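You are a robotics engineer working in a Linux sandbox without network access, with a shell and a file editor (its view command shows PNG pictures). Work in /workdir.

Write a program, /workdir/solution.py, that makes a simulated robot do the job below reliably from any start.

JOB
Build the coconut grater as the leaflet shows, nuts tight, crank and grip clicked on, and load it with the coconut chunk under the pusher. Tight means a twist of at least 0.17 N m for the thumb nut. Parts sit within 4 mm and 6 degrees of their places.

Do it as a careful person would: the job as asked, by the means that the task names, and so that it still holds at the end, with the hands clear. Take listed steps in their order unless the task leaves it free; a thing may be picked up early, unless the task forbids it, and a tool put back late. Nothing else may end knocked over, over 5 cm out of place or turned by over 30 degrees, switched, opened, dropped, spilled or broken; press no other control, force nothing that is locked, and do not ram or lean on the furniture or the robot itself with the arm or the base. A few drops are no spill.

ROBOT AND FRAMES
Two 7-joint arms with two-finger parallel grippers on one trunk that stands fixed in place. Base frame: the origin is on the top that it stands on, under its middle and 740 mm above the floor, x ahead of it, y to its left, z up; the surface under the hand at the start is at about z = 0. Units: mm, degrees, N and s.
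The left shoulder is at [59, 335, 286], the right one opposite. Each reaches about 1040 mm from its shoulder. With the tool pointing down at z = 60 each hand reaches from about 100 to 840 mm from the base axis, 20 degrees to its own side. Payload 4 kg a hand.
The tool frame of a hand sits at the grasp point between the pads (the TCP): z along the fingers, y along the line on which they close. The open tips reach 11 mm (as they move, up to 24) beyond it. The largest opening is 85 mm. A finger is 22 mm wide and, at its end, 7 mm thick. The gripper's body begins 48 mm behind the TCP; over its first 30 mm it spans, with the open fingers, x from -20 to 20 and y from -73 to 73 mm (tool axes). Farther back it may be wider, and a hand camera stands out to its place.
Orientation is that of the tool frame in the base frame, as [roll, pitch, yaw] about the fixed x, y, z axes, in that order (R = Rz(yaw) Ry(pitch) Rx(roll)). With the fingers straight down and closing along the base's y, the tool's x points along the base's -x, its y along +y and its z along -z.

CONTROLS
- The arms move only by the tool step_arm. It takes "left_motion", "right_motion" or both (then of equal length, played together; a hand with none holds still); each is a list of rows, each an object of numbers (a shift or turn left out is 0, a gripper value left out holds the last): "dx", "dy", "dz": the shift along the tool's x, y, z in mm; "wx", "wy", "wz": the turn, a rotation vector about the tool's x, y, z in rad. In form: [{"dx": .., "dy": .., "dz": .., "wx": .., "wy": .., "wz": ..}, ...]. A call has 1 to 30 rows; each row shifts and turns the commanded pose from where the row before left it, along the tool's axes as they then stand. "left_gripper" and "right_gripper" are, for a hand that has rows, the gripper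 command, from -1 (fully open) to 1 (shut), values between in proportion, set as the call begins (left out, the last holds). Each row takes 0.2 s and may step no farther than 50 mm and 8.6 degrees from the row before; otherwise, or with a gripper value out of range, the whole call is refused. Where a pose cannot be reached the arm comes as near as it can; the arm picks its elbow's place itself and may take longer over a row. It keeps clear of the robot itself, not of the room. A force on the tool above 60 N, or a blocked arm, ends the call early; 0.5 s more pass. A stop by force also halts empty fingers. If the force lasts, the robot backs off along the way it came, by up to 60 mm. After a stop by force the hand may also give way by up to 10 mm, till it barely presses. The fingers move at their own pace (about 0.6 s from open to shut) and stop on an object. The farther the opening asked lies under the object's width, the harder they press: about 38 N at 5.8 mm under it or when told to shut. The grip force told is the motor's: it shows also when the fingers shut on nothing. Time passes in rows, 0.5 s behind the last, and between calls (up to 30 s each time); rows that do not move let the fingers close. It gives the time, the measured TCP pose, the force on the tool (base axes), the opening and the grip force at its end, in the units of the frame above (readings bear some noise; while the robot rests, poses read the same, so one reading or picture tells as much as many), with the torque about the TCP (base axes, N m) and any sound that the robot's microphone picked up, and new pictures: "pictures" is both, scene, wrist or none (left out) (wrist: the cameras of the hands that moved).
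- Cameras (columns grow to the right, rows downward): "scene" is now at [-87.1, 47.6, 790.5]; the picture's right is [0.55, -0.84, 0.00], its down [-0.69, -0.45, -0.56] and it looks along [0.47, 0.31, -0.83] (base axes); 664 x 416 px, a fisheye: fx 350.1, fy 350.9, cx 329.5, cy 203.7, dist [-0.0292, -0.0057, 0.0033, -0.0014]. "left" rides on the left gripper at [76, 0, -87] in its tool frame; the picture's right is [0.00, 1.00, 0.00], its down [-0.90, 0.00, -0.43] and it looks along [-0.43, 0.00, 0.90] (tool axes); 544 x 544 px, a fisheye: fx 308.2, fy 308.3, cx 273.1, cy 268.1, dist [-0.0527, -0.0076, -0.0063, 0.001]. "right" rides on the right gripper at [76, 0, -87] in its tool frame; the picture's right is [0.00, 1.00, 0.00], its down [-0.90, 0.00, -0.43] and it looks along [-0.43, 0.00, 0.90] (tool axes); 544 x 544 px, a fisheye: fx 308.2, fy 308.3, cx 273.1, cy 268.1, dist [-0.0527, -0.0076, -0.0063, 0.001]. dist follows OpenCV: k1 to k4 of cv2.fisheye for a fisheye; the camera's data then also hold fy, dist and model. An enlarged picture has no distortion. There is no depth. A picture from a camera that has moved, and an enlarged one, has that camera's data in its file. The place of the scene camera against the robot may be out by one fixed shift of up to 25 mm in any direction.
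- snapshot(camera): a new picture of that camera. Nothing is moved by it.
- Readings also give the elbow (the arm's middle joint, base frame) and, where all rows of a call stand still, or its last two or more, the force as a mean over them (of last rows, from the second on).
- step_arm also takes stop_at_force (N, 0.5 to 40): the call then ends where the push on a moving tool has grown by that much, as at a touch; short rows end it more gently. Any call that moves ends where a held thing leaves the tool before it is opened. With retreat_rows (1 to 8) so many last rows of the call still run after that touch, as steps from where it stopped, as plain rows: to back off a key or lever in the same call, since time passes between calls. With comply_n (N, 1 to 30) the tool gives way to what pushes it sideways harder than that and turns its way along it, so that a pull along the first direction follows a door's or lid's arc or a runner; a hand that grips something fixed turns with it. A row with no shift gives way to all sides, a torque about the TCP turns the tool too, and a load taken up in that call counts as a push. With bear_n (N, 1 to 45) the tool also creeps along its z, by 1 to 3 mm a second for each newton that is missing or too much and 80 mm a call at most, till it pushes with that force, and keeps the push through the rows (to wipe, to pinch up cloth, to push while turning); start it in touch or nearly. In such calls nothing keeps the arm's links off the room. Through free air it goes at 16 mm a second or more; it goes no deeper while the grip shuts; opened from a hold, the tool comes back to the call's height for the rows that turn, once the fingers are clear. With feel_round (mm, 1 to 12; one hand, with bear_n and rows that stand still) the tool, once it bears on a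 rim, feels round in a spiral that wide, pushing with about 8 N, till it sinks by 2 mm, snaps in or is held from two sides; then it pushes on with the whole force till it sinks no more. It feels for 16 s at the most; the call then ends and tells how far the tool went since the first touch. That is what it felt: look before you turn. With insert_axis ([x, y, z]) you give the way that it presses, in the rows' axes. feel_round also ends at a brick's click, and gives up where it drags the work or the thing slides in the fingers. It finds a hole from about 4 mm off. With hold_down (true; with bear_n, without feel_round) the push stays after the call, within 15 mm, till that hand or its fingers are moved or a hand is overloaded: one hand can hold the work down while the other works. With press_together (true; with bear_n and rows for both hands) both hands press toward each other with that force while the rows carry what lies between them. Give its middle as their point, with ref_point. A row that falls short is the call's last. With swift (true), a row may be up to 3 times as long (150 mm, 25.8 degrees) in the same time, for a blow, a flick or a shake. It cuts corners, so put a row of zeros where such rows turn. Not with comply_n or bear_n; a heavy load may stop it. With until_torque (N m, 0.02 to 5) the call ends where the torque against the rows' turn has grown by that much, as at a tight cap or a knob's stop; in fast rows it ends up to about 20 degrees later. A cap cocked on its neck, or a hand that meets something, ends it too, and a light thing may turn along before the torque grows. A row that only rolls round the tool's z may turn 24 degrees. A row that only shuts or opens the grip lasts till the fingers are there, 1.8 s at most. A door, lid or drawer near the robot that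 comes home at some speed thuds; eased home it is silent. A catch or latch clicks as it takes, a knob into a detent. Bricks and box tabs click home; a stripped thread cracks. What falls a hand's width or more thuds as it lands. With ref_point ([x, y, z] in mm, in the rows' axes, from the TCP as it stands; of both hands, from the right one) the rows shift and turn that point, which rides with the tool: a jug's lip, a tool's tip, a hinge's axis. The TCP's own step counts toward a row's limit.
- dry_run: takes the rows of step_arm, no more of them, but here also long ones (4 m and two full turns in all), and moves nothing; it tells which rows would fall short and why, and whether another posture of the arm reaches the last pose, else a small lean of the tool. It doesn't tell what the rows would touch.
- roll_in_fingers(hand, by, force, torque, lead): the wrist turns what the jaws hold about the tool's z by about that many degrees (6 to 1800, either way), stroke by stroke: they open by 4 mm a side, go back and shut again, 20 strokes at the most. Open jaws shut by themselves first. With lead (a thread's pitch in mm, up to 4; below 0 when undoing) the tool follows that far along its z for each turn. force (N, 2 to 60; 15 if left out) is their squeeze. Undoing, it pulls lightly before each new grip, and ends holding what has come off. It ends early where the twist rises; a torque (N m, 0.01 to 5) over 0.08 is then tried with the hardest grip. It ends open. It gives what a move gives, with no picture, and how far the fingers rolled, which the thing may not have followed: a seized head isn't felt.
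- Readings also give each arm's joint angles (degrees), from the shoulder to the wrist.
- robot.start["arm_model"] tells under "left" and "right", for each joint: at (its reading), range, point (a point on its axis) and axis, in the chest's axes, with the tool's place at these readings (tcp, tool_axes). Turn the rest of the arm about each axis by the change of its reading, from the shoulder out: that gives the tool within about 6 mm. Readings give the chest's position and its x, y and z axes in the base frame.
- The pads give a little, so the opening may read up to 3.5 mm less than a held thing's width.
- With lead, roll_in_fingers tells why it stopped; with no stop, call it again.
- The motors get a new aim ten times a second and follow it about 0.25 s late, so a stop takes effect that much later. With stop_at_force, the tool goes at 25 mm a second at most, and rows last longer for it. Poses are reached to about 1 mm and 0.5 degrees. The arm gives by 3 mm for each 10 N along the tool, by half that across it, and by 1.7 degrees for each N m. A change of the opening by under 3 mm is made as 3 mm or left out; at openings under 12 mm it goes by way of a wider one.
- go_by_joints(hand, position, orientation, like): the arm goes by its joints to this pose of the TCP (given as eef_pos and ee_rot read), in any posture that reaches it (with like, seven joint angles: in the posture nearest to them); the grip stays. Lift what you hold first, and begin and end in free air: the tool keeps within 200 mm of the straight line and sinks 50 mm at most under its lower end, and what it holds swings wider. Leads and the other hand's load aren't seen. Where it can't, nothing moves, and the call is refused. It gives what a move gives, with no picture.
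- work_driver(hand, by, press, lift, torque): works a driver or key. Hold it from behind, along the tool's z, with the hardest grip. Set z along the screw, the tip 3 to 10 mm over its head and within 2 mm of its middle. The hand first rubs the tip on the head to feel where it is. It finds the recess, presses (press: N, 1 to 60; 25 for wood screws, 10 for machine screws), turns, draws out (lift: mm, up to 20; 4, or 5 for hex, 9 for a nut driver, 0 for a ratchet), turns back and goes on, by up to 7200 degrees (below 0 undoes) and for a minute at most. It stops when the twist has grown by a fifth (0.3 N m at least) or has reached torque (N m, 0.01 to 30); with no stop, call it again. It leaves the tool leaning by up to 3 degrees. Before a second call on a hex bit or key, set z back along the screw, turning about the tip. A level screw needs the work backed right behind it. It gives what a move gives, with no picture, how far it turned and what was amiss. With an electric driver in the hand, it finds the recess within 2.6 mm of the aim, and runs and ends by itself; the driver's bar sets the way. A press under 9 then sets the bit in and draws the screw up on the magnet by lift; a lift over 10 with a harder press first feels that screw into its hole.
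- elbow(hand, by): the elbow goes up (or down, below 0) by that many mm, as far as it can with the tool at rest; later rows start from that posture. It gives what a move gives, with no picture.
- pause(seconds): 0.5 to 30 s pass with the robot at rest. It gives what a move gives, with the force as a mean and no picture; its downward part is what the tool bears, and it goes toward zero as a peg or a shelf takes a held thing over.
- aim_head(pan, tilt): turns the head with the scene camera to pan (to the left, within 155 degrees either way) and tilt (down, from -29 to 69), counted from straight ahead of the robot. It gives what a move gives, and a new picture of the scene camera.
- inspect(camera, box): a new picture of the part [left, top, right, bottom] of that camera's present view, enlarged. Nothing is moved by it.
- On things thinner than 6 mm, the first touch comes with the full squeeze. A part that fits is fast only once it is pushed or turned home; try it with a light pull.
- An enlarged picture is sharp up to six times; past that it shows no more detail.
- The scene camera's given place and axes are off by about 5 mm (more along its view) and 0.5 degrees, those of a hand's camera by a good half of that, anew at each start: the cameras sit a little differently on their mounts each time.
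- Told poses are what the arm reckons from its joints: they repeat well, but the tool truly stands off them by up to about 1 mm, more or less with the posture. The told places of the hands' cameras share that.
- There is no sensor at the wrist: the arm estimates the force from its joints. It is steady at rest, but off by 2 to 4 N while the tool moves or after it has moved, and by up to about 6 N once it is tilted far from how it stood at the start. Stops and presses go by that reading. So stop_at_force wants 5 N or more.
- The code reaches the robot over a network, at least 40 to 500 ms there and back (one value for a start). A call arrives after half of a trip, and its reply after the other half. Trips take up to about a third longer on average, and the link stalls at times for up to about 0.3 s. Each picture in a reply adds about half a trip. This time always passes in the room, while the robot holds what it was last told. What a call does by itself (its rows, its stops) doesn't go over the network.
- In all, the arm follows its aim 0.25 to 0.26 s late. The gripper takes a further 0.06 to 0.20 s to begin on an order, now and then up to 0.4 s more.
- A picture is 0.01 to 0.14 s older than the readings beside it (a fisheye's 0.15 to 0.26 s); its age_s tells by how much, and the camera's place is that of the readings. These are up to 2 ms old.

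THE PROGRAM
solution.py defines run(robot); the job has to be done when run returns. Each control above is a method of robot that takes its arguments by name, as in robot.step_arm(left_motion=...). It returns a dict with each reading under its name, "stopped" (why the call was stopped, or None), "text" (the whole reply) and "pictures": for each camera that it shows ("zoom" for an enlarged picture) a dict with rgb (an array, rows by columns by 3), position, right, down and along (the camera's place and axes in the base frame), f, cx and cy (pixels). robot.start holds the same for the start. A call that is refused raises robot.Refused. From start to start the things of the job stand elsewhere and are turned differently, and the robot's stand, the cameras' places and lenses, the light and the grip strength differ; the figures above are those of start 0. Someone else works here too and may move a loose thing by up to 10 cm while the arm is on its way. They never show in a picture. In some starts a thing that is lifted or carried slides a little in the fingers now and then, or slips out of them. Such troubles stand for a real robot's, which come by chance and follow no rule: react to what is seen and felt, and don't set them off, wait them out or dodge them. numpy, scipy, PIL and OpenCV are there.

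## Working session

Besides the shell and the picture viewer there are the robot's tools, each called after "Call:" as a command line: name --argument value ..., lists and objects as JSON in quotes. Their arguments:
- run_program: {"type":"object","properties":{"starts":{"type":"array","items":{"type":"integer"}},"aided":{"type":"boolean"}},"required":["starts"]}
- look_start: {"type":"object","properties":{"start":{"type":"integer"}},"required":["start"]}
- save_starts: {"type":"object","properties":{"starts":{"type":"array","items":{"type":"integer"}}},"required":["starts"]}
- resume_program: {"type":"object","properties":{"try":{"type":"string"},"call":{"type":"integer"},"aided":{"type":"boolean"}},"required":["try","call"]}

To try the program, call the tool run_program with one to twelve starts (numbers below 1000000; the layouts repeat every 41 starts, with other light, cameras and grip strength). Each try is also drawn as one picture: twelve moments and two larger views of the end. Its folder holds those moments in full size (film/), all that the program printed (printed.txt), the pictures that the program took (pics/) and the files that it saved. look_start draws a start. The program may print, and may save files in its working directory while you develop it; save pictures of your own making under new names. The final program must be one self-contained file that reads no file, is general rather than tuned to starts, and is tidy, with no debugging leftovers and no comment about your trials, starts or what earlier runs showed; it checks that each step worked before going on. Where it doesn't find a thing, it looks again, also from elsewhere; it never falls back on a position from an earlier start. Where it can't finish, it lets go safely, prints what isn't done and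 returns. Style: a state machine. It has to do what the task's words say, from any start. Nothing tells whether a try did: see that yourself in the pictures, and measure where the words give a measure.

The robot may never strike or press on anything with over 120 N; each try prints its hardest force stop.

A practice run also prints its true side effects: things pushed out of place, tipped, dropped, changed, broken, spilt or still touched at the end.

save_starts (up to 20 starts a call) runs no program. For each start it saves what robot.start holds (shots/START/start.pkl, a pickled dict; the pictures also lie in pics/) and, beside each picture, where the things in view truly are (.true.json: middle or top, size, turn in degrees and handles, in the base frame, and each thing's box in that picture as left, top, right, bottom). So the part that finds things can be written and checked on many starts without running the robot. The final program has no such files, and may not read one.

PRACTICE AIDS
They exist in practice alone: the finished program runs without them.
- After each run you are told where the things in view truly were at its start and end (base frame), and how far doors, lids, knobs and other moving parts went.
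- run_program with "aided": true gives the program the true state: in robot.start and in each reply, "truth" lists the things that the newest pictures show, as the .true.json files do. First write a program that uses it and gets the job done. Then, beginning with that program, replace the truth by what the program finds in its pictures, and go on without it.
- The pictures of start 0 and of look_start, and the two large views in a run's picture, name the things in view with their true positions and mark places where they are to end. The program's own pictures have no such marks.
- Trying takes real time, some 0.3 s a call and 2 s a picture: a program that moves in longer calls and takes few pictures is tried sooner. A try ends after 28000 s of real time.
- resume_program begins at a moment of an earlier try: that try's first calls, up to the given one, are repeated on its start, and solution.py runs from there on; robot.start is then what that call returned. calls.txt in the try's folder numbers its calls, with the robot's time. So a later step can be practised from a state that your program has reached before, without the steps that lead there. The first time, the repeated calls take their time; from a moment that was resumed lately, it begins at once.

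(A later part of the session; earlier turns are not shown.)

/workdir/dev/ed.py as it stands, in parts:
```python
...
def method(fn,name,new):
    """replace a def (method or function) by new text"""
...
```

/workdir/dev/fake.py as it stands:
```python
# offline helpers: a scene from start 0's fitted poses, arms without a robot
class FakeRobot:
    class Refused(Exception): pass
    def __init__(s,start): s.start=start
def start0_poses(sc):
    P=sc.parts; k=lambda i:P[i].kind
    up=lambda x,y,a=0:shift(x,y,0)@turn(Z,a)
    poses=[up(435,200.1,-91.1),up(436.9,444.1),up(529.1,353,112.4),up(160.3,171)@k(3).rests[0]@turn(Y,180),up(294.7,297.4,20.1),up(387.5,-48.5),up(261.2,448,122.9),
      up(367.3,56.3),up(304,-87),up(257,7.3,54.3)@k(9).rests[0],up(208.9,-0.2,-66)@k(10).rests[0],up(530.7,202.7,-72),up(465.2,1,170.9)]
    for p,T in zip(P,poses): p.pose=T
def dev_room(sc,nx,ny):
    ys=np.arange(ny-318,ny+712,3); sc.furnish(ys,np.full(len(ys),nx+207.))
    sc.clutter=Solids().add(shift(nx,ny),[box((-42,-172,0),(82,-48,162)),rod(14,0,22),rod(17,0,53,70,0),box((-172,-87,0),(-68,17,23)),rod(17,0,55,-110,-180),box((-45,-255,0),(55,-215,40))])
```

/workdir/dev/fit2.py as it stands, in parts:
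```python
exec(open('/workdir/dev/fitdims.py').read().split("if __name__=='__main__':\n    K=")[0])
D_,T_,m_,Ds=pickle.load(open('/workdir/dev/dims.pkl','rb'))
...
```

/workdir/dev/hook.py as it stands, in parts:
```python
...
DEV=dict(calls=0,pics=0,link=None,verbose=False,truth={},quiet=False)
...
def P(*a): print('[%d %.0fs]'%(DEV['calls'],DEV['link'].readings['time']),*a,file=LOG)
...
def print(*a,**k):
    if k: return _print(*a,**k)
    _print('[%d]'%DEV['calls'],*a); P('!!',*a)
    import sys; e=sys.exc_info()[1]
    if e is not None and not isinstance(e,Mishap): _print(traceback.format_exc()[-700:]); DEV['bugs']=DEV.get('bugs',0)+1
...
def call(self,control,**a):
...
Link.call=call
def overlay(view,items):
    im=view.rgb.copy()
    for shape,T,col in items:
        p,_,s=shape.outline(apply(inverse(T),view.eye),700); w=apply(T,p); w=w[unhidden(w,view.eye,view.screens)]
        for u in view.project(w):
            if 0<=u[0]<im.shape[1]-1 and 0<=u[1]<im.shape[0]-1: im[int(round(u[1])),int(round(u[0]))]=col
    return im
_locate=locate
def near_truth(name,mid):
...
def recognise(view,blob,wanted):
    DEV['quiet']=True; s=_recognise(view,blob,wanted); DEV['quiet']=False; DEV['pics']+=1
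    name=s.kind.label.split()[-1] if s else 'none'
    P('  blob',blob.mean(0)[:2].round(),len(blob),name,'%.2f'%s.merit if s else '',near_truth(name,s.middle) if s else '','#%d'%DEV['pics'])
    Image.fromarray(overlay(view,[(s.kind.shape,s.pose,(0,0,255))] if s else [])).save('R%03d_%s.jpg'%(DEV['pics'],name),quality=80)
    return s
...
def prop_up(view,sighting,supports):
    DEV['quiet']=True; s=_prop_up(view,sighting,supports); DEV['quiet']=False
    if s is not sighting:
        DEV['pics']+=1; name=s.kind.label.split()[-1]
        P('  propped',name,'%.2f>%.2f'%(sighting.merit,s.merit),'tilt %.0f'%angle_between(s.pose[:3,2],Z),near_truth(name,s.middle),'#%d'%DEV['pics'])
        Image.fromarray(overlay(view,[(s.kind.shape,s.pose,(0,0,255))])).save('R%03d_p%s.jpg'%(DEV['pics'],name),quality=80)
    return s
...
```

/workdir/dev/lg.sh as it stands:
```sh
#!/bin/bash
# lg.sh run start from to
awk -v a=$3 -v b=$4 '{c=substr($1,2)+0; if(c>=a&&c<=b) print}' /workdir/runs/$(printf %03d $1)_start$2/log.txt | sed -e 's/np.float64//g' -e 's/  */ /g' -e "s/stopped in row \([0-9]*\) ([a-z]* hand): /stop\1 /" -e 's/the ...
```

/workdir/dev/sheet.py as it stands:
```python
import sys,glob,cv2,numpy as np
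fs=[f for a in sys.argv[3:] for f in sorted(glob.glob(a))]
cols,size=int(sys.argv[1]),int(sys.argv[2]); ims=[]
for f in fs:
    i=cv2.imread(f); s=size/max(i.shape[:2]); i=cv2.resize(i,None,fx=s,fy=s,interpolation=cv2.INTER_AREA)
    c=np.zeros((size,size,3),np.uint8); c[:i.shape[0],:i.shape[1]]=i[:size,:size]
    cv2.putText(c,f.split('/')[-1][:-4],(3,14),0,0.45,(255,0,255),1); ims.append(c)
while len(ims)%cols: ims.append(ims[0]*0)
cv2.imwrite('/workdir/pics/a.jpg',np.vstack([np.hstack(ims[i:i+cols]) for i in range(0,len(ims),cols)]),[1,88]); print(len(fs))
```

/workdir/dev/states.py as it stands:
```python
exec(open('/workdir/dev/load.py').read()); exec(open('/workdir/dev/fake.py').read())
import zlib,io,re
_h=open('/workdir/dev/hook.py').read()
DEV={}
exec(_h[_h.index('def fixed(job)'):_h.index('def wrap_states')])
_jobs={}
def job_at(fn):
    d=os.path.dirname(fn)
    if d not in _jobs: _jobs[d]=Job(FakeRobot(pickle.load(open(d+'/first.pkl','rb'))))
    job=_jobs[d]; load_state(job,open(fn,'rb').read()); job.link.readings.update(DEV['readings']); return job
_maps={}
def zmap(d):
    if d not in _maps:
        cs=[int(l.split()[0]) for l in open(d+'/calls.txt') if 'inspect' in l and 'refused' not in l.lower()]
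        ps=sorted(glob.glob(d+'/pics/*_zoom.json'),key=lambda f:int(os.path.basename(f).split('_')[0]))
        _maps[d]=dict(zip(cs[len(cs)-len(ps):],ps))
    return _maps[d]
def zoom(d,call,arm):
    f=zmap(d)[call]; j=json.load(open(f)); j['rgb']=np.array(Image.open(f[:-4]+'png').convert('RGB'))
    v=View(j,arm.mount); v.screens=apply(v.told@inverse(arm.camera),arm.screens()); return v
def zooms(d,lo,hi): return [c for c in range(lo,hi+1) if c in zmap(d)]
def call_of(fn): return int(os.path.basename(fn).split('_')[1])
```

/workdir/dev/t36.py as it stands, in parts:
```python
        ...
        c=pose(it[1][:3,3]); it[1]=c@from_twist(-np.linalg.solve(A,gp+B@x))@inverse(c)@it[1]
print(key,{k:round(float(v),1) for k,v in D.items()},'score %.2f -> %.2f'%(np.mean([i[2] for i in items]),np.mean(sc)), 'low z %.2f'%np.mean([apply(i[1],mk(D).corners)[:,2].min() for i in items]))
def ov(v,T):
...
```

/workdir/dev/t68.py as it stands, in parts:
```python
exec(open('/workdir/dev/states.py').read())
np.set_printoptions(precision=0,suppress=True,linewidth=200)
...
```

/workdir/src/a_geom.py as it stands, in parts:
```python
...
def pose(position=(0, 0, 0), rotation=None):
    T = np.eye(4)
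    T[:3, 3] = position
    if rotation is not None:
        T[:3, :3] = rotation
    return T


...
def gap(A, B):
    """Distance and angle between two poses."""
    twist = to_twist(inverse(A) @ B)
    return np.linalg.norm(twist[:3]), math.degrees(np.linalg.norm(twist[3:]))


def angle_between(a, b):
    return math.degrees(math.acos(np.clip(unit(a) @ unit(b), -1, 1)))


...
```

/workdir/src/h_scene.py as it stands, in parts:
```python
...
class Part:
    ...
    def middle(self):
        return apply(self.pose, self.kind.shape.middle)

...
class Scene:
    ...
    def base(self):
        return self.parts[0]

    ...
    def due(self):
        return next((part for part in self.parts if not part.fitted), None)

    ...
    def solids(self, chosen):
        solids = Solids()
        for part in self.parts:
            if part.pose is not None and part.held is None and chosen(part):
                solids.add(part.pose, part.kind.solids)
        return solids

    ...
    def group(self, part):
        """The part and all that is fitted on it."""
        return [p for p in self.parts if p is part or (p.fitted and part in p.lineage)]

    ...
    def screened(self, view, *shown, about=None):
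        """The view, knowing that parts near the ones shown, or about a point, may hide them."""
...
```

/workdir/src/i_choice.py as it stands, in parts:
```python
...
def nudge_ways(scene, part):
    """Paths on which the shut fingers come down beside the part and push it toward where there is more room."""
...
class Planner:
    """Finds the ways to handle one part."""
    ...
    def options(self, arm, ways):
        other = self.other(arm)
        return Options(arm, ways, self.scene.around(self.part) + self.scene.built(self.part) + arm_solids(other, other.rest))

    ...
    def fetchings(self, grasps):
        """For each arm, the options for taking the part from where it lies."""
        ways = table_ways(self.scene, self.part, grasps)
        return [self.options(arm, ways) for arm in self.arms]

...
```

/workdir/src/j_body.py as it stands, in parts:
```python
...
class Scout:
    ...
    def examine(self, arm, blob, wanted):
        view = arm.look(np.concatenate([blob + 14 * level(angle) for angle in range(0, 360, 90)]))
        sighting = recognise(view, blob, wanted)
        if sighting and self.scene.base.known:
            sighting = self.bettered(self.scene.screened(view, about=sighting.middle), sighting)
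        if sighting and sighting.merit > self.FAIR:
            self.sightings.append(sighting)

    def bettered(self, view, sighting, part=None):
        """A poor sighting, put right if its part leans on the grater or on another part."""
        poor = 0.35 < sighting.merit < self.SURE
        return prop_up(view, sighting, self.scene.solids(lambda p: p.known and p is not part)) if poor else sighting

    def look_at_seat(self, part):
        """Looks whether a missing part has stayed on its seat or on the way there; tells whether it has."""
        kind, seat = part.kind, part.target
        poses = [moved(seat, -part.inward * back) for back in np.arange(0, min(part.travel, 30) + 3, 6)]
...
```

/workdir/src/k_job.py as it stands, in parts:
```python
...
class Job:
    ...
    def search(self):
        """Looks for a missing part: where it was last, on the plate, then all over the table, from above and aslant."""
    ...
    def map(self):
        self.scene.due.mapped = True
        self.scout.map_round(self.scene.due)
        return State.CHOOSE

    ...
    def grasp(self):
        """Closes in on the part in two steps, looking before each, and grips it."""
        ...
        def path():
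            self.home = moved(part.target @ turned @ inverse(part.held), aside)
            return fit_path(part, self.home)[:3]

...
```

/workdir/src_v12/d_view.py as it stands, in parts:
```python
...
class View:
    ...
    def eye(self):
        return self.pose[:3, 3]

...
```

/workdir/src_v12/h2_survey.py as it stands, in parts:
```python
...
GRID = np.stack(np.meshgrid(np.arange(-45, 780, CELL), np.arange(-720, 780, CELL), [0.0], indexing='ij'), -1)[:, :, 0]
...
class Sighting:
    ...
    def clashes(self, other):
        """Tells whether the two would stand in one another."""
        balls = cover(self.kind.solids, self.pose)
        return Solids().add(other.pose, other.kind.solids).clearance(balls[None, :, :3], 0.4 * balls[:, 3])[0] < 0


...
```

```bash
cd /workdir && for s in 11 22 25 13; do echo == $s; c=$(grep TESTDROP runs/050_start$s/log.txt | tail -1 | sed 's/^\[\([0-9]*\).*/\1/'); dev/lg.sh 50 $s $c $((c+45)) 150 | grep -v "lag\|go \|none #\|step" | head -22; done
```

```text
== 11
[316 730s] TESTDROP grater drum CARRY [344. 206. 233.]
[317 731s] !! carry: test drop
[317 731s] RECOVER grater drum 
[318 732s] CHOOSE 
[318 732s] SEARCH 
[322 740s] blob [110. 177.] 654 drum 1.06 err[0.5 1.5 0. ] y149.0 t90 #128
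[324 743s] locate drum 0.41 d[0.3 0.5 0.1] r[-0.5 -0. 0.1] err[240.2 51.1 125.8] y149.0 t90 #129
[324 743s] locate drum 0.40 d[-0.3 0.6 -0.1] r[-0.3 -0. 0.1] err[239.7 51.3 131.5] y149.0 t90 #130
[324 743s] locate drum 0.32 d[ 0.2 -2.9 -1. ] r[ 3.9 0. -0.3] err[239.8 47.9 133.2] y149.0 t90 #131
[324 743s] locate drum 0.36 d[ 0.8 0.7 -0. ] r[-0.5 -0. 0.2] err[240.8 51.4 143.7] y149.0 t90 #132
[324 743s] locate drum 0.35 d[ 1.3 0.8 -0.1] r[-0.5 -0. 0.2] err[241.4 51.4 149.7] y149.0 t90 #133
[324 743s] merit 0.48
[326 746s] locate drum 0.18 d[ 0.4 -0.6 -0.6] r[2. 0. 0.5] err[240.6 50. 123.1] y149.0 t90 #134
[326 746s] locate drum 0.19 d[-0.2 -0.5 0.3] r[ 0.6 0. -1. ] err[238.8 50.1 131.1] y149.0 t90 #135
[326 746s] locate drum 0.20 d[ 1.7 1.7 -1. ] r[-0.6 0. 2.8] err[243.8 52.4 136.8] y149.0 t90 #136
[326 746s] locate drum 0.24 d[ 0.4 0.3 -0.3] r[ 1. 0. -0.3] err[240. 50.9 142.2] y149.0 t90 #137
[326 746s] locate drum 0.22 d[ 0.9 -0.3 -1.4] r[3. 0. 1.4] err[241.9 50.5 145.5] y149.0 t90 #138
[326 746s] merit 0.01
[329 754s] locate drum 0.31 d[-2.1 1.5 -1. ] r[ 0.4 0. -0.3] err[237.4 52.1 124. ] y149.0 t90 #139
[329 754s] locate drum 0.33 d[-1. 0.5 0.5] r[-0.5 -0. -0.7] err[238.3 51.1 132.3] y149.0 t90 #140
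[329 754s] locate drum 0.32 d[-2.3 -0.3 -0.9] r[ 0.6 0. -0.7] err[237. 50.3 135.9] y149.0 t90 #141
[329 754s] locate drum 0.23 d[ 0.6 -1.8 0. ] r[ 0.4 -0. -1.3] err[239.5 48.8 143. ] y149.0 t90 #142
== 22
[307 708s] TESTDROP feed hood LIFT [282. 428. 176.]
[308 710s] !! lift: test drop
[308 710s] RECOVER feed hood 
[309 711s] CHOOSE 
[309 711s] SEARCH 
[313 718s] blob [303. 284.] 1155 hood 0.55 #122
[317 731s] blob [309. 296.] 833 hood 0.54 #123
[322 747s] blob [310. 288.] 1190 hood 0.65 #124
[326 758s] blob [297. 282.] 1058 hood 0.55 #125
[331 772s] blob [316. 298.] 1000 hood 0.55 #126
[334 779s] blob [289. 297.] 1006 hood 0.52 #127
== 25
[178 418s] TESTDROP feed hood CARRY [425. 92. 171.]
[179 420s] !! carry: test drop
[179 420s] RECOVER feed hood 
[180 421s] CHOOSE 
[180 421s] SEARCH 
[183 424s] blob [ 425. -101.] 1912 hood 0.66 #86
[191 430s] blob [434. -70.] 1243 hood 0.81 #92
[197 430s] CHOOSE 
[197 430s] STUDY 
[199 437s] locate hood 0.46 d[ 3.9 1.7 -0.1] r[-0. -0. 1.5] #99
[199 437s] merit 0.64
[199 437s] locate hood 0.47 d[ 4. 1.6 -0. ] r[-0. -0. 1.6] #100
[199 437s] merit 0.65
[199 437s] locate hood 0.45 d[-0. 0.1 -0. ] r[ 0. 0. -0.] #101
[199 437s] merit 0.63
[199 437s] preference -114
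[202 442s] locate hood 0.41 d[-2.7 -1.4 -0.1] r[-0. -0. 5.5] #102
[202 442s] merit 0.57
[202 442s] locate hood 0.38 d[-4.4 -2.1 0.1] r[-0. -0. 3.] #103
[202 442s] merit 0.53
[202 442s] preference -39
[203 442s] locate hood 0.39 d[-4. -2.6 0. ] r[-0. -0. 5.7] #104
== 13
[103 310s] TESTDROP post LIFT [526. 466. 172.]
[104 312s] !! lift: test drop
[104 312s] RECOVER post 
[105 313s] CHOOSE 
[105 313s] SEARCH 
[108 316s] blob [524. 461.] 122 post 0.37 err[28.5 30.9 6.5] y104.0 t54 #52
[111 323s] blob [493. 460.] 281 post 0.35 err[ 0.1 13.7 -30. ] y104.0 t54 #53
[112 323s] blob [602. 557.] 18 post 0.25 err[109.4 78. 6.5] y104.0 t54 #54
[122 349s] blob [505. 456.] 191 post 0.41 err[ 9.9 37.2 6.5] y104.0 t54 #56
[125 355s] blob [499. 462.] 273 post 0.30 err[ 26.6 19.4 -30. ] y104.0 t54 #57
[137 384s] blob [ 398. -200.] 2246 post 0.43 err[ -83.5 -563.5 -30.1] y104.0 t54 #60
[138 384s] blob [ 249. -112.] 1435 post 0.53 err[-197. -537.8 -30. ] y104.0 t54 #61
[143 402s] blob [ 262. -111.] 1403 post 0.50 err[-233.4 -500.3 -30. ] y104.0 t54 #64
[147 412s] blob [ 402. -187.] 1842 post 0.16 err[ -81. -611.5 -30.1] y104.0 t54 #66
[148 412s] blob [ 383. -310.] 299 post 0.06 err[-133.4 -703.8 6.5] y104.0 t54 #67
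```

```bash
cd /workdir && export OMP_NUM_THREADS=1; cat > dev/t69.py <<'E'
# replay examine() on logged blobs: t69.py run start call...
exec(open('/workdir/dev/states.py').read())
np.set_printoptions(precision=1,suppress=True,linewidth=200)
_h=open('/workdir/dev/hook.py').read(); exec(_h[_h.index('def overlay'):_h.index('_locate=locate')])
def replay(d,calls):
    log=open(d+'/log.txt').read()
    fn=[f for f in sorted(glob.glob(d+'/state_*_SEARCH.pkl')) if call_of(f)<=calls[0]][-1]
    job=job_at(fn); sc=job.scene; lost=[p for p in sc.parts if p.lost]
    side=lambda c:[m for m in re.findall(r'\[(\d+) \d+s\]\s+go (left|right)',log) if int(m[0])<=c][-1][1]
    for c in calls:
        j=json.load(open(zmap(d)[c])); arm=job.arms[side(c)=='right']; v=zoom(d,c,arm)
        m=re.search(r'\[%d \d+s\]\s+blob \[ *([-\d.]+) +([-\d.]+)\] (\d+)'%c,log); c0=np.array([float(m.group(1)),float(m.group(2)),0])
        blob=GRID[np.linalg.norm(GRID-c0,axis=2)<math.sqrt(int(m.group(3))*9/math.pi)]
        t=time.time(); s=recognise(v,blob,[(p.kind,r) for p in lost for r in p.kind.rests])
        if not s: print(c,'none'); continue
        p=job.scout.bettered(sc.screened(v,about=s.middle),s)
        print(d[-11:],c,s.kind.label,'%.2f -> %.2f'%(s.merit,p.merit),p.middle,'tilt %.0f'%angle_between(p.pose[:3,2],Z),'rivals',len(s.rivals),'clash',[q.kind.label for q in sc.parts if q.known and p.clashes(q)],'%.1fs'%(time.time()-t))
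        Image.fromarray(overlay(v,[(p.kind.shape,p.pose,(0,0,255))])).save('/tmp/P%s_%d.jpg'%(d.split('start')[1],c))
if __name__=='__main__':
    replay('runs/%03d_start%s'%(int(sys.argv[1]),sys.argv[2]),list(map(int,sys.argv[3:])))
E
rm -f /tmp/P*.jpg; python3 dev/t69.py 50 22 313 322; python3 dev/t69.py 50 25 183 191;  python3 dev/t69.py 50 13 108 111 122 125;  python3 dev/t69.py 50 11 322; python3 dev/sheet.py 4 380 "/tmp/P*.jpg"
```

```text
050_start22 313 feed hood 1.26 -> 1.26 [310.3 282.8  26.7] tilt 99 rivals 0 clash [] 3.3s
050_start22 322 feed hood 1.17 -> 1.17 [309.7 283.2  26.5] tilt 99 rivals 0 clash [] 3.3s
050_start25 183 feed hood 0.97 -> 0.97 [450.4 -37.3  26.5] tilt 99 rivals 0 clash [] 4.4s
050_start25 191 feed hood 1.00 -> 1.00 [450.6 -37.2  26.6] tilt 99 rivals 1 clash [] 3.1s
050_start13 108 post 0.37 -> 0.37 [519.5 460.9  50.5] tilt 0 rivals 0 clash [] 0.3s
050_start13 111 post 0.48 -> 0.48 [492.5 403.1  50.5] tilt 0 rivals 2 clash ['base'] 2.6s
050_start13 122 post 0.45 -> 1.07 [490.1 432.1  41.8] tilt 55 rivals 2 clash [] 2.0s
050_start13 125 post 0.34 -> 0.34 [517.4 449.3  13.9] tilt 90 rivals 2 clash ['base'] 1.7s
050_start11 322 grater drum 1.01 -> 1.01 [133.2 199.1  25.2] tilt 90 rivals 0 clash ['coconut chunk'] 1.4s
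9
```

View /workdir/pics/a.jpg

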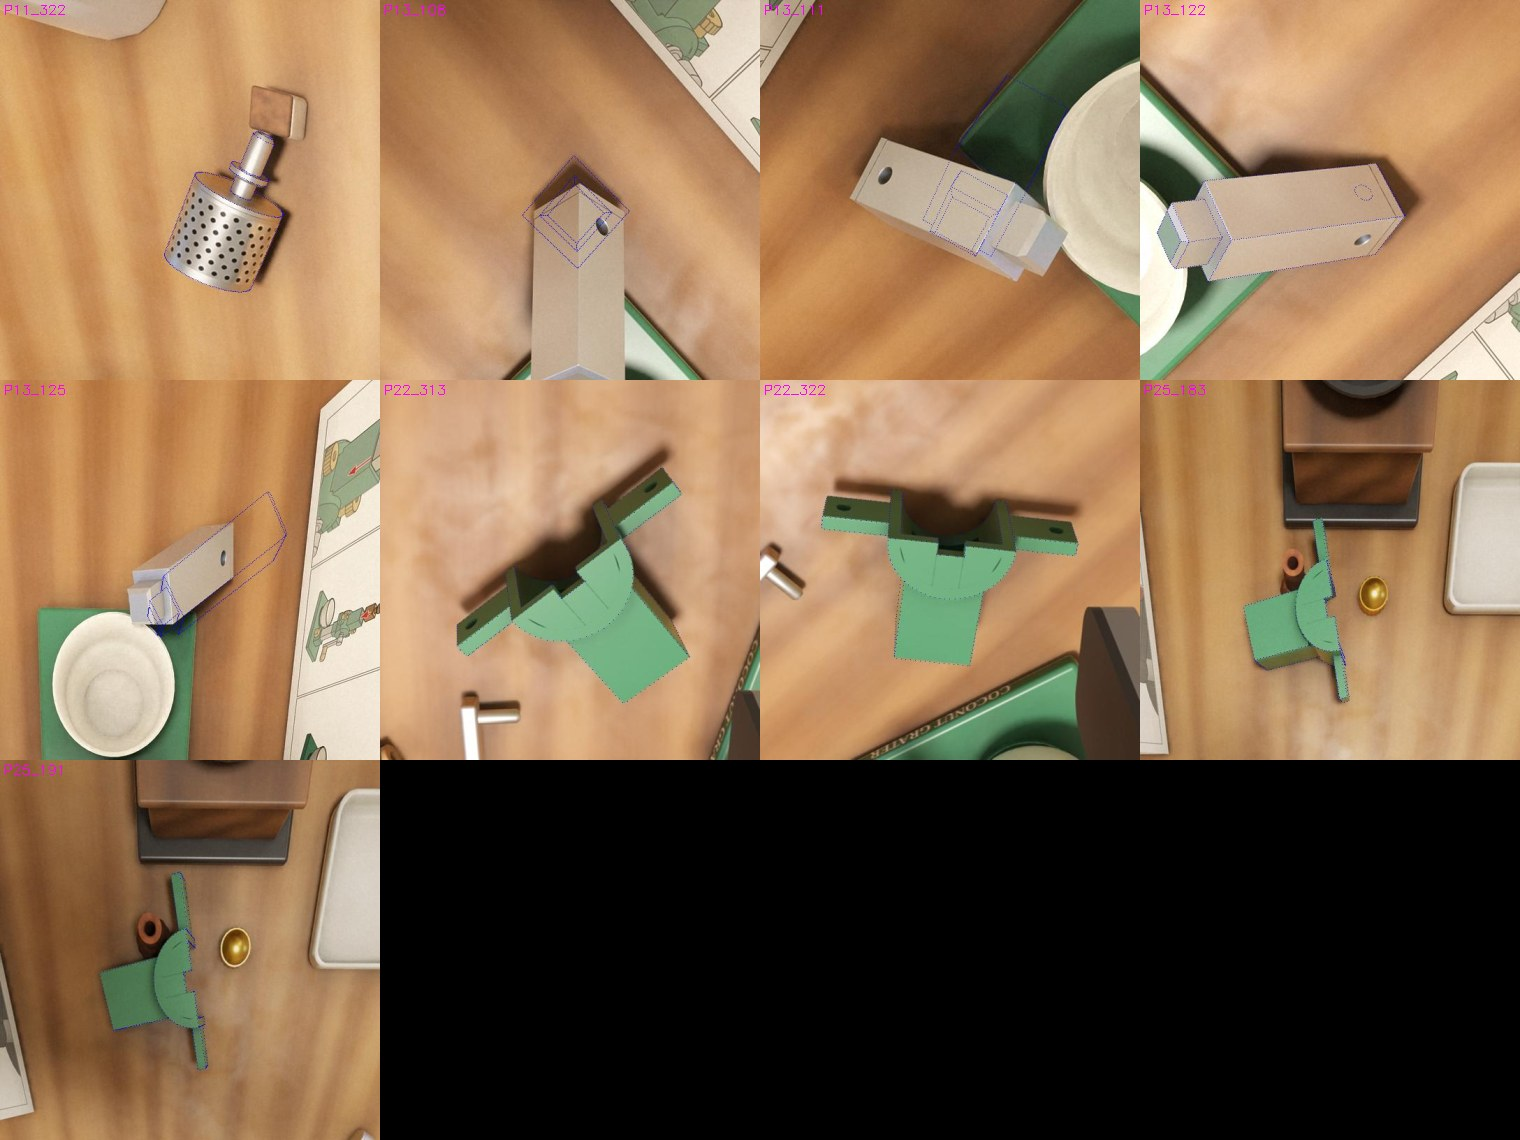

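```bash
cd /workdir && export OMP_NUM_THREADS=1; cat > /tmp/ed9.py <<'E'
exec(open('/workdir/dev/ed.py').read())
method('j_body.py','bettered','''    def bettered(self, view, sighting, part=None):
        """A poor sighting, put right if its part leans on the grater or on another part."""
        if not 0.3 < sighting.merit < self.SURE:
            return sighting
        supports = self.scene.solids(lambda p: p.known and p is not part)
        tried = [prop_up(view, replace(sighting, pose=T), supports) for T in (sighting.pose, *sighting.rivals[:2])]
        return max([sighting] + tried, key=lambda s: s.merit)
''')
E
python3 /tmp/ed9.py; python3 dev/t69.py 50 13 108 111 122 125; cat > dev/e28.py <<'E'
# practice only: nudges every part once, then moves it with a rough grasp
DEV.update(mishaps=20,cpu=2500,simtime=3000)
class DevJob(Job):
    def errands(self):
        done=DEV.setdefault('done',{}); DEV['searches']=0
        for k in (6,3,9,10,7,5,4,11,12,2,1):
            p=self.scene.parts[k]; pl=Planner(self.scene,p,self.arms)
            while done.get(k,0)<2:
                done[k]=done.get(k,0)+1
                if done[k]==1:
                    ways=nudge_ways(self.scene,p); ways.prices+=[3*(T[1][2,2]<-0.9) for T in ways.paths] if k%2 else 0
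                    plans=[q for a in self.arms for q in pl.options(a,ways).plans()]
                else:
                    g=[x for x in p.kind.rough_grasps if gap(x.settling,np.eye(4))[1]>(18 if (k+int(self.scene.base.pose[0,3]))%2 else 1)]
                    g=g if (k+int(self.scene.base.pose[0,3]))%2 else [x for x in g if gap(x.settling,np.eye(4))[1]<18]
                    plans=[q for f in pl.fetchings(g) for q in f.plans()]
                plans.sort(key=lambda q:q.price)
                P('TEST',p.kind.label,'nudge' if done[k]==1 else 'rough',len(plans),p.middle.round(),(plans[0].path[2]-plans[0].path[1])[:3,3].round() if plans else '',round(gap(plans[0].grasp.settling,np.eye(4))[1]) if plans else '')
                if plans: yield p,plans
        self.scene.due.mapped=True
E
python3 dev/build.py dev e28.py; cat dev/build.py | head -30; cp -r src src_v13
```

```text
050_start13 108 post 0.37 -> 0.37 [519.5 460.9  50.5] tilt 0 rivals 0 clash [] 0.3s
050_start13 111 post 0.48 -> 0.62 [483.3 426.   36. ] tilt 99 rivals 2 clash [] 3.6s
050_start13 122 post 0.45 -> 1.07 [490.1 432.1  41.8] tilt 55 rivals 2 clash [] 2.6s
050_start13 125 post 0.34 -> 0.55 [489.8 414.1  66.1] tilt 36 rivals 2 clash [] 4.0s
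3270 lines
"""build.py [dev|exp.py] [run:start:call[:STATE]]  -> solution.py ; no args = final program"""
import sys,glob,pickle,base64,zlib
src=''.join(open(f).read() for f in sorted(glob.glob('/workdir/src/*.py')))
args=sys.argv[1:]
if args:
    src+=open('/workdir/dev/hook.py').read()
    for a in args:
        if a.endswith('.py'): src+='\n'+open('/workdir/dev/'+a).read()
        elif ':' in a:
            r,s,c,*st=a.split(':'); d=glob.glob(f'/workdir/runs/{int(r):03d}_start{s}')[0]
            f=sorted(glob.glob(f'{d}/state_{int(c):04d}_{st[0] if st else "*"}.pkl'))[0]; print(f)
            blob=dict(first=pickle.load(open(d+'/first.pkl','rb')),state=open(f,'rb').read())
            src+='\nBLOB=%r\n'%base64.b64encode(zlib.compress(pickle.dumps(blob))).decode()
compile(src,'solution.py','exec')
open('/workdir/solution.py','w').write(src); print(len(src.split('\n')),'lines')
```

Call:
run_program --starts '[41,47,53]' --aided true

```text
start 41: the program ran to its end; ended at 1123 s after 451 calls; force stops 0; side effects: none; picture: runs/051_start41/film.png
truly, at the start (base frame, mm): green grater base middle [435.0, 199.0, 23.0], turned -91.0 degrees; white catch bowl middle [437.0, 444.0, 21.0], turned -155.0 degrees; square post middle [529.0, 353.0, 51.0], turned 112.0 degrees; lock pin middle [160.0, 156.0, 9.0], turned 180.0 degrees; drum cradle middle [295.0, 297.0, 35.0], turned 20.0 degrees; grater drum middle [388.0, -48.0, 46.0], turned 17.0 degrees; feed hood middle [261.0, 448.0, 39.0], turned 123.0 degrees; coconut chunk middle [531.0, 202.0, 12.0], turned -72.0 degrees; wooden pusher middle [465.0, 2.0, 35.0], turned 171.0 degrees; thumb nut middle [304.0, -87.0, 12.0], turned -47.0 degrees; thumb nut middle [367.0, 57.0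, 12.0], turned -145.0 degrees; grater crank middle [289.0, 26.0, 11.0], turned 54.0 degrees; crank grip middle [188.0, -9.0, 11.0], turned 24.0 degrees; brass top nut middle [380.0, -170.0, 11.0], turned -90.0 degrees; rusty cone middle [450.0, -170.0, 26.0], turned -90.0 degrees; coconut grater leaflet middle [673.0, 203.0, 133.0], turned -90.0 degrees
truly, at the end (base frame, mm): green grater base middle [435.0, 199.0, 23.0], turned -91.0 degrees; white catch bowl middle [372.0, 432.0, 21.0], turned -169.0 degrees; square post middle [510.0, 343.0, 51.0], turned 113.0 degrees; lock pin middle [515.0, -88.0, 9.0], turned -135.0 degrees; drum cradle middle [247.0, 332.0, 35.0], turned 40.0 degrees; grater drum middle [137.0, 146.0, 46.0], turned 54.0 degrees; feed hood middle [81.0, -146.0, 39.0], turned 135.0 degrees; coconut chunk middle [333.0, 20.0, 12.0], turned -63.0 degrees; wooden pusher middle [390.0, -88.0, 35.0], turned -179.0 degrees; thumb nut middle [304.0, -87.0, 12.0], turned -47.0 degrees; thumb nut middle [224.0, -73.0, 12.0], turned 168.0 degrees; grater crank middle [272.0, 34.0, 11.0], turned 101.0 degrees; crank grip middle [174.0, -1.0, 11.0], turned -43.0 degrees
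[402] carry: the post has left the fingers
[450] Not done: catch bowl, post, lock pin, drum cradle, grater drum, feed hood, thumb nut, thumb nut, crank, crank grip, coconut chunk, pusher
drops 0

start 47: the program ran to its end; ended at 1087 s after 458 calls; force stops 0; side effects: none; picture: runs/051_start47/film.png
truly, at the start (base frame, mm): green grater base middle [482.0, 176.0, 23.0], turned -87.0 degrees; white catch bowl middle [434.0, 438.0, 21.0], turned -84.0 degrees; square post middle [322.0, 195.0, 51.0], turned 164.0 degrees; lock pin middle [240.0, 60.0, 9.0], turned 45.0 degrees; drum cradle middle [413.0, 336.0, 35.0], turned -86.0 degrees; grater drum middle [533.0, -13.0, 46.0], turned -34.0 degrees; feed hood middle [192.0, 428.0, 39.0], turned 64.0 degrees; coconut chunk middle [381.0, 31.0, 12.0], turned -48.0 degrees; wooden pusher middle [315.0, 85.0, 35.0], turned 164.0 degrees; thumb nut middle [179.0, 188.0, 12.0], turned 164.0 degrees; thumb nut middle [237.0, -80.0, 12.0], turned 52.0 degrees; grater crank middle [456.0, -69.0, 11.0], turned -99.0 degrees; crank grip middle [379.0, -104.0, 11.0], turned -162.0 degrees; brass top nut middle [380.0, -220.0, 11.0], turned -90.0 degrees; rusty cone middle [450.0, -220.0, 26.0], turned -90.0 degrees; coconut grater leaflet middle [684.0, 180.0, 133.0], turned -90.0 degrees
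truly, at the end (base frame, mm): green grater base middle [482.0, 176.0, 23.0], turned -87.0 degrees; white catch bowl middle [407.0, 378.0, 21.0], turned -105.0 degrees; square post middle [64.0, 108.0, 51.0], turned 135.0 degrees; lock pin middle [191.0, 37.0, 9.0], turned 90.0 degrees; drum cradle middle [82.0, -153.0, 35.0], turned 129.0 degrees; grater drum middle [135.0, 163.0, 46.0], turned -11.0 degrees; feed hood middle [244.0, 305.0, 39.0], turned 90.0 degrees; coconut chunk middle [153.0, -38.0, 12.0], turned -91.0 degrees; wooden pusher middle [243.0, 122.0, 35.0], turned 89.0 degrees; thumb nut middle [493.0, -123.0, 12.0], turned 134.0 degrees; thumb nut middle [237.0, -80.0, 12.0], turned 52.0 degrees; grater crank middle [315.0, -37.0, 11.0], turned 93.0 degrees; crank grip middle [389.0, -106.0, 11.0], turned 101.0 degrees
[457] Not done: catch bowl, post, lock pin, drum cradle, grater drum, feed hood, thumb nut, thumb nut, crank, crank grip, coconut chunk, pusher
drops 0

start 53: the program ran to its end; ended at 1002 s after 446 calls; force stops 0; side effects: none; picture: runs/051_start53/film.png
truly, at the start (base frame, mm): green grater base middle [427.0, 108.0, 23.0], turned -91.0 degrees; white catch bowl middle [455.0, 369.0, 21.0], turned -97.0 degrees; square post middle [166.0, 255.0, 51.0], turned 115.0 degrees; lock pin middle [237.0, 237.0, 9.0], turned 58.0 degrees; drum cradle middle [400.0, 272.0, 35.0], turned -85.0 degrees; grater drum middle [230.0, 83.0, 46.0], turned 47.0 degrees; feed hood middle [313.0, 383.0, 39.0], turned -94.0 degrees; coconut chunk middle [286.0, 150.0, 12.0], turned -177.0 degrees; wooden pusher middle [544.0, 51.0, 35.0], turned -9.0 degrees; thumb nut middle [329.0, 58.0, 12.0], turned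 -63.0 degrees; thumb nut middle [125.0, 100.0, 12.0], turned -174.0 degrees; grater crank middle [426.0, -93.0, 11.0], turned 77.0 degrees; crank grip middle [305.0, -81.0, 11.0], turned -170.0 degrees; brass top nut middle [380.0, -220.0, 11.0], turned -90.0 degrees; rusty cone middle [450.0, -220.0, 26.0], turned -90.0 degrees; scrap tin middle [260.0, -255.0, 11.0], turned -90.0 degrees
truly, at the end (base frame, mm): green grater base middle [427.0, 108.0, 23.0], turned -91.0 degrees; white catch bowl middle [460.0, 359.0, 21.0], turned -135.0 degrees; square post middle [152.0, 198.0, 51.0], turned 45.0 degrees; lock pin middle [176.0, -88.0, 9.0], turned 90.0 degrees; drum cradle middle [43.0, -167.0, 35.0], turned 136.0 degrees; grater drum middle [205.0, 91.0, 46.0], turned 17.0 degrees; feed hood middle [244.0, 377.0, 39.0], turned -90.0 degrees; coconut chunk middle [222.0, -18.0, 12.0], turned 180.0 degrees; wooden pusher middle [334.0, 270.0, 35.0], turned -179.0 degrees; thumb nut middle [263.0, 232.0, 12.0], turned -8.0 degrees; thumb nut middle [125.0, 100.0, 12.0], turned -174.0 degrees; grater crank middle [148.0, -1.0, 11.0], turned 100.0 degrees; crank grip middle [297.0, -72.0, 11.0], turned -102.0 degrees
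[445] Not done: catch bowl, post, lock pin, drum cradle, grater drum, feed hood, thumb nut, thumb nut, crank, crank grip, coconut chunk, pusher
drops 0
```

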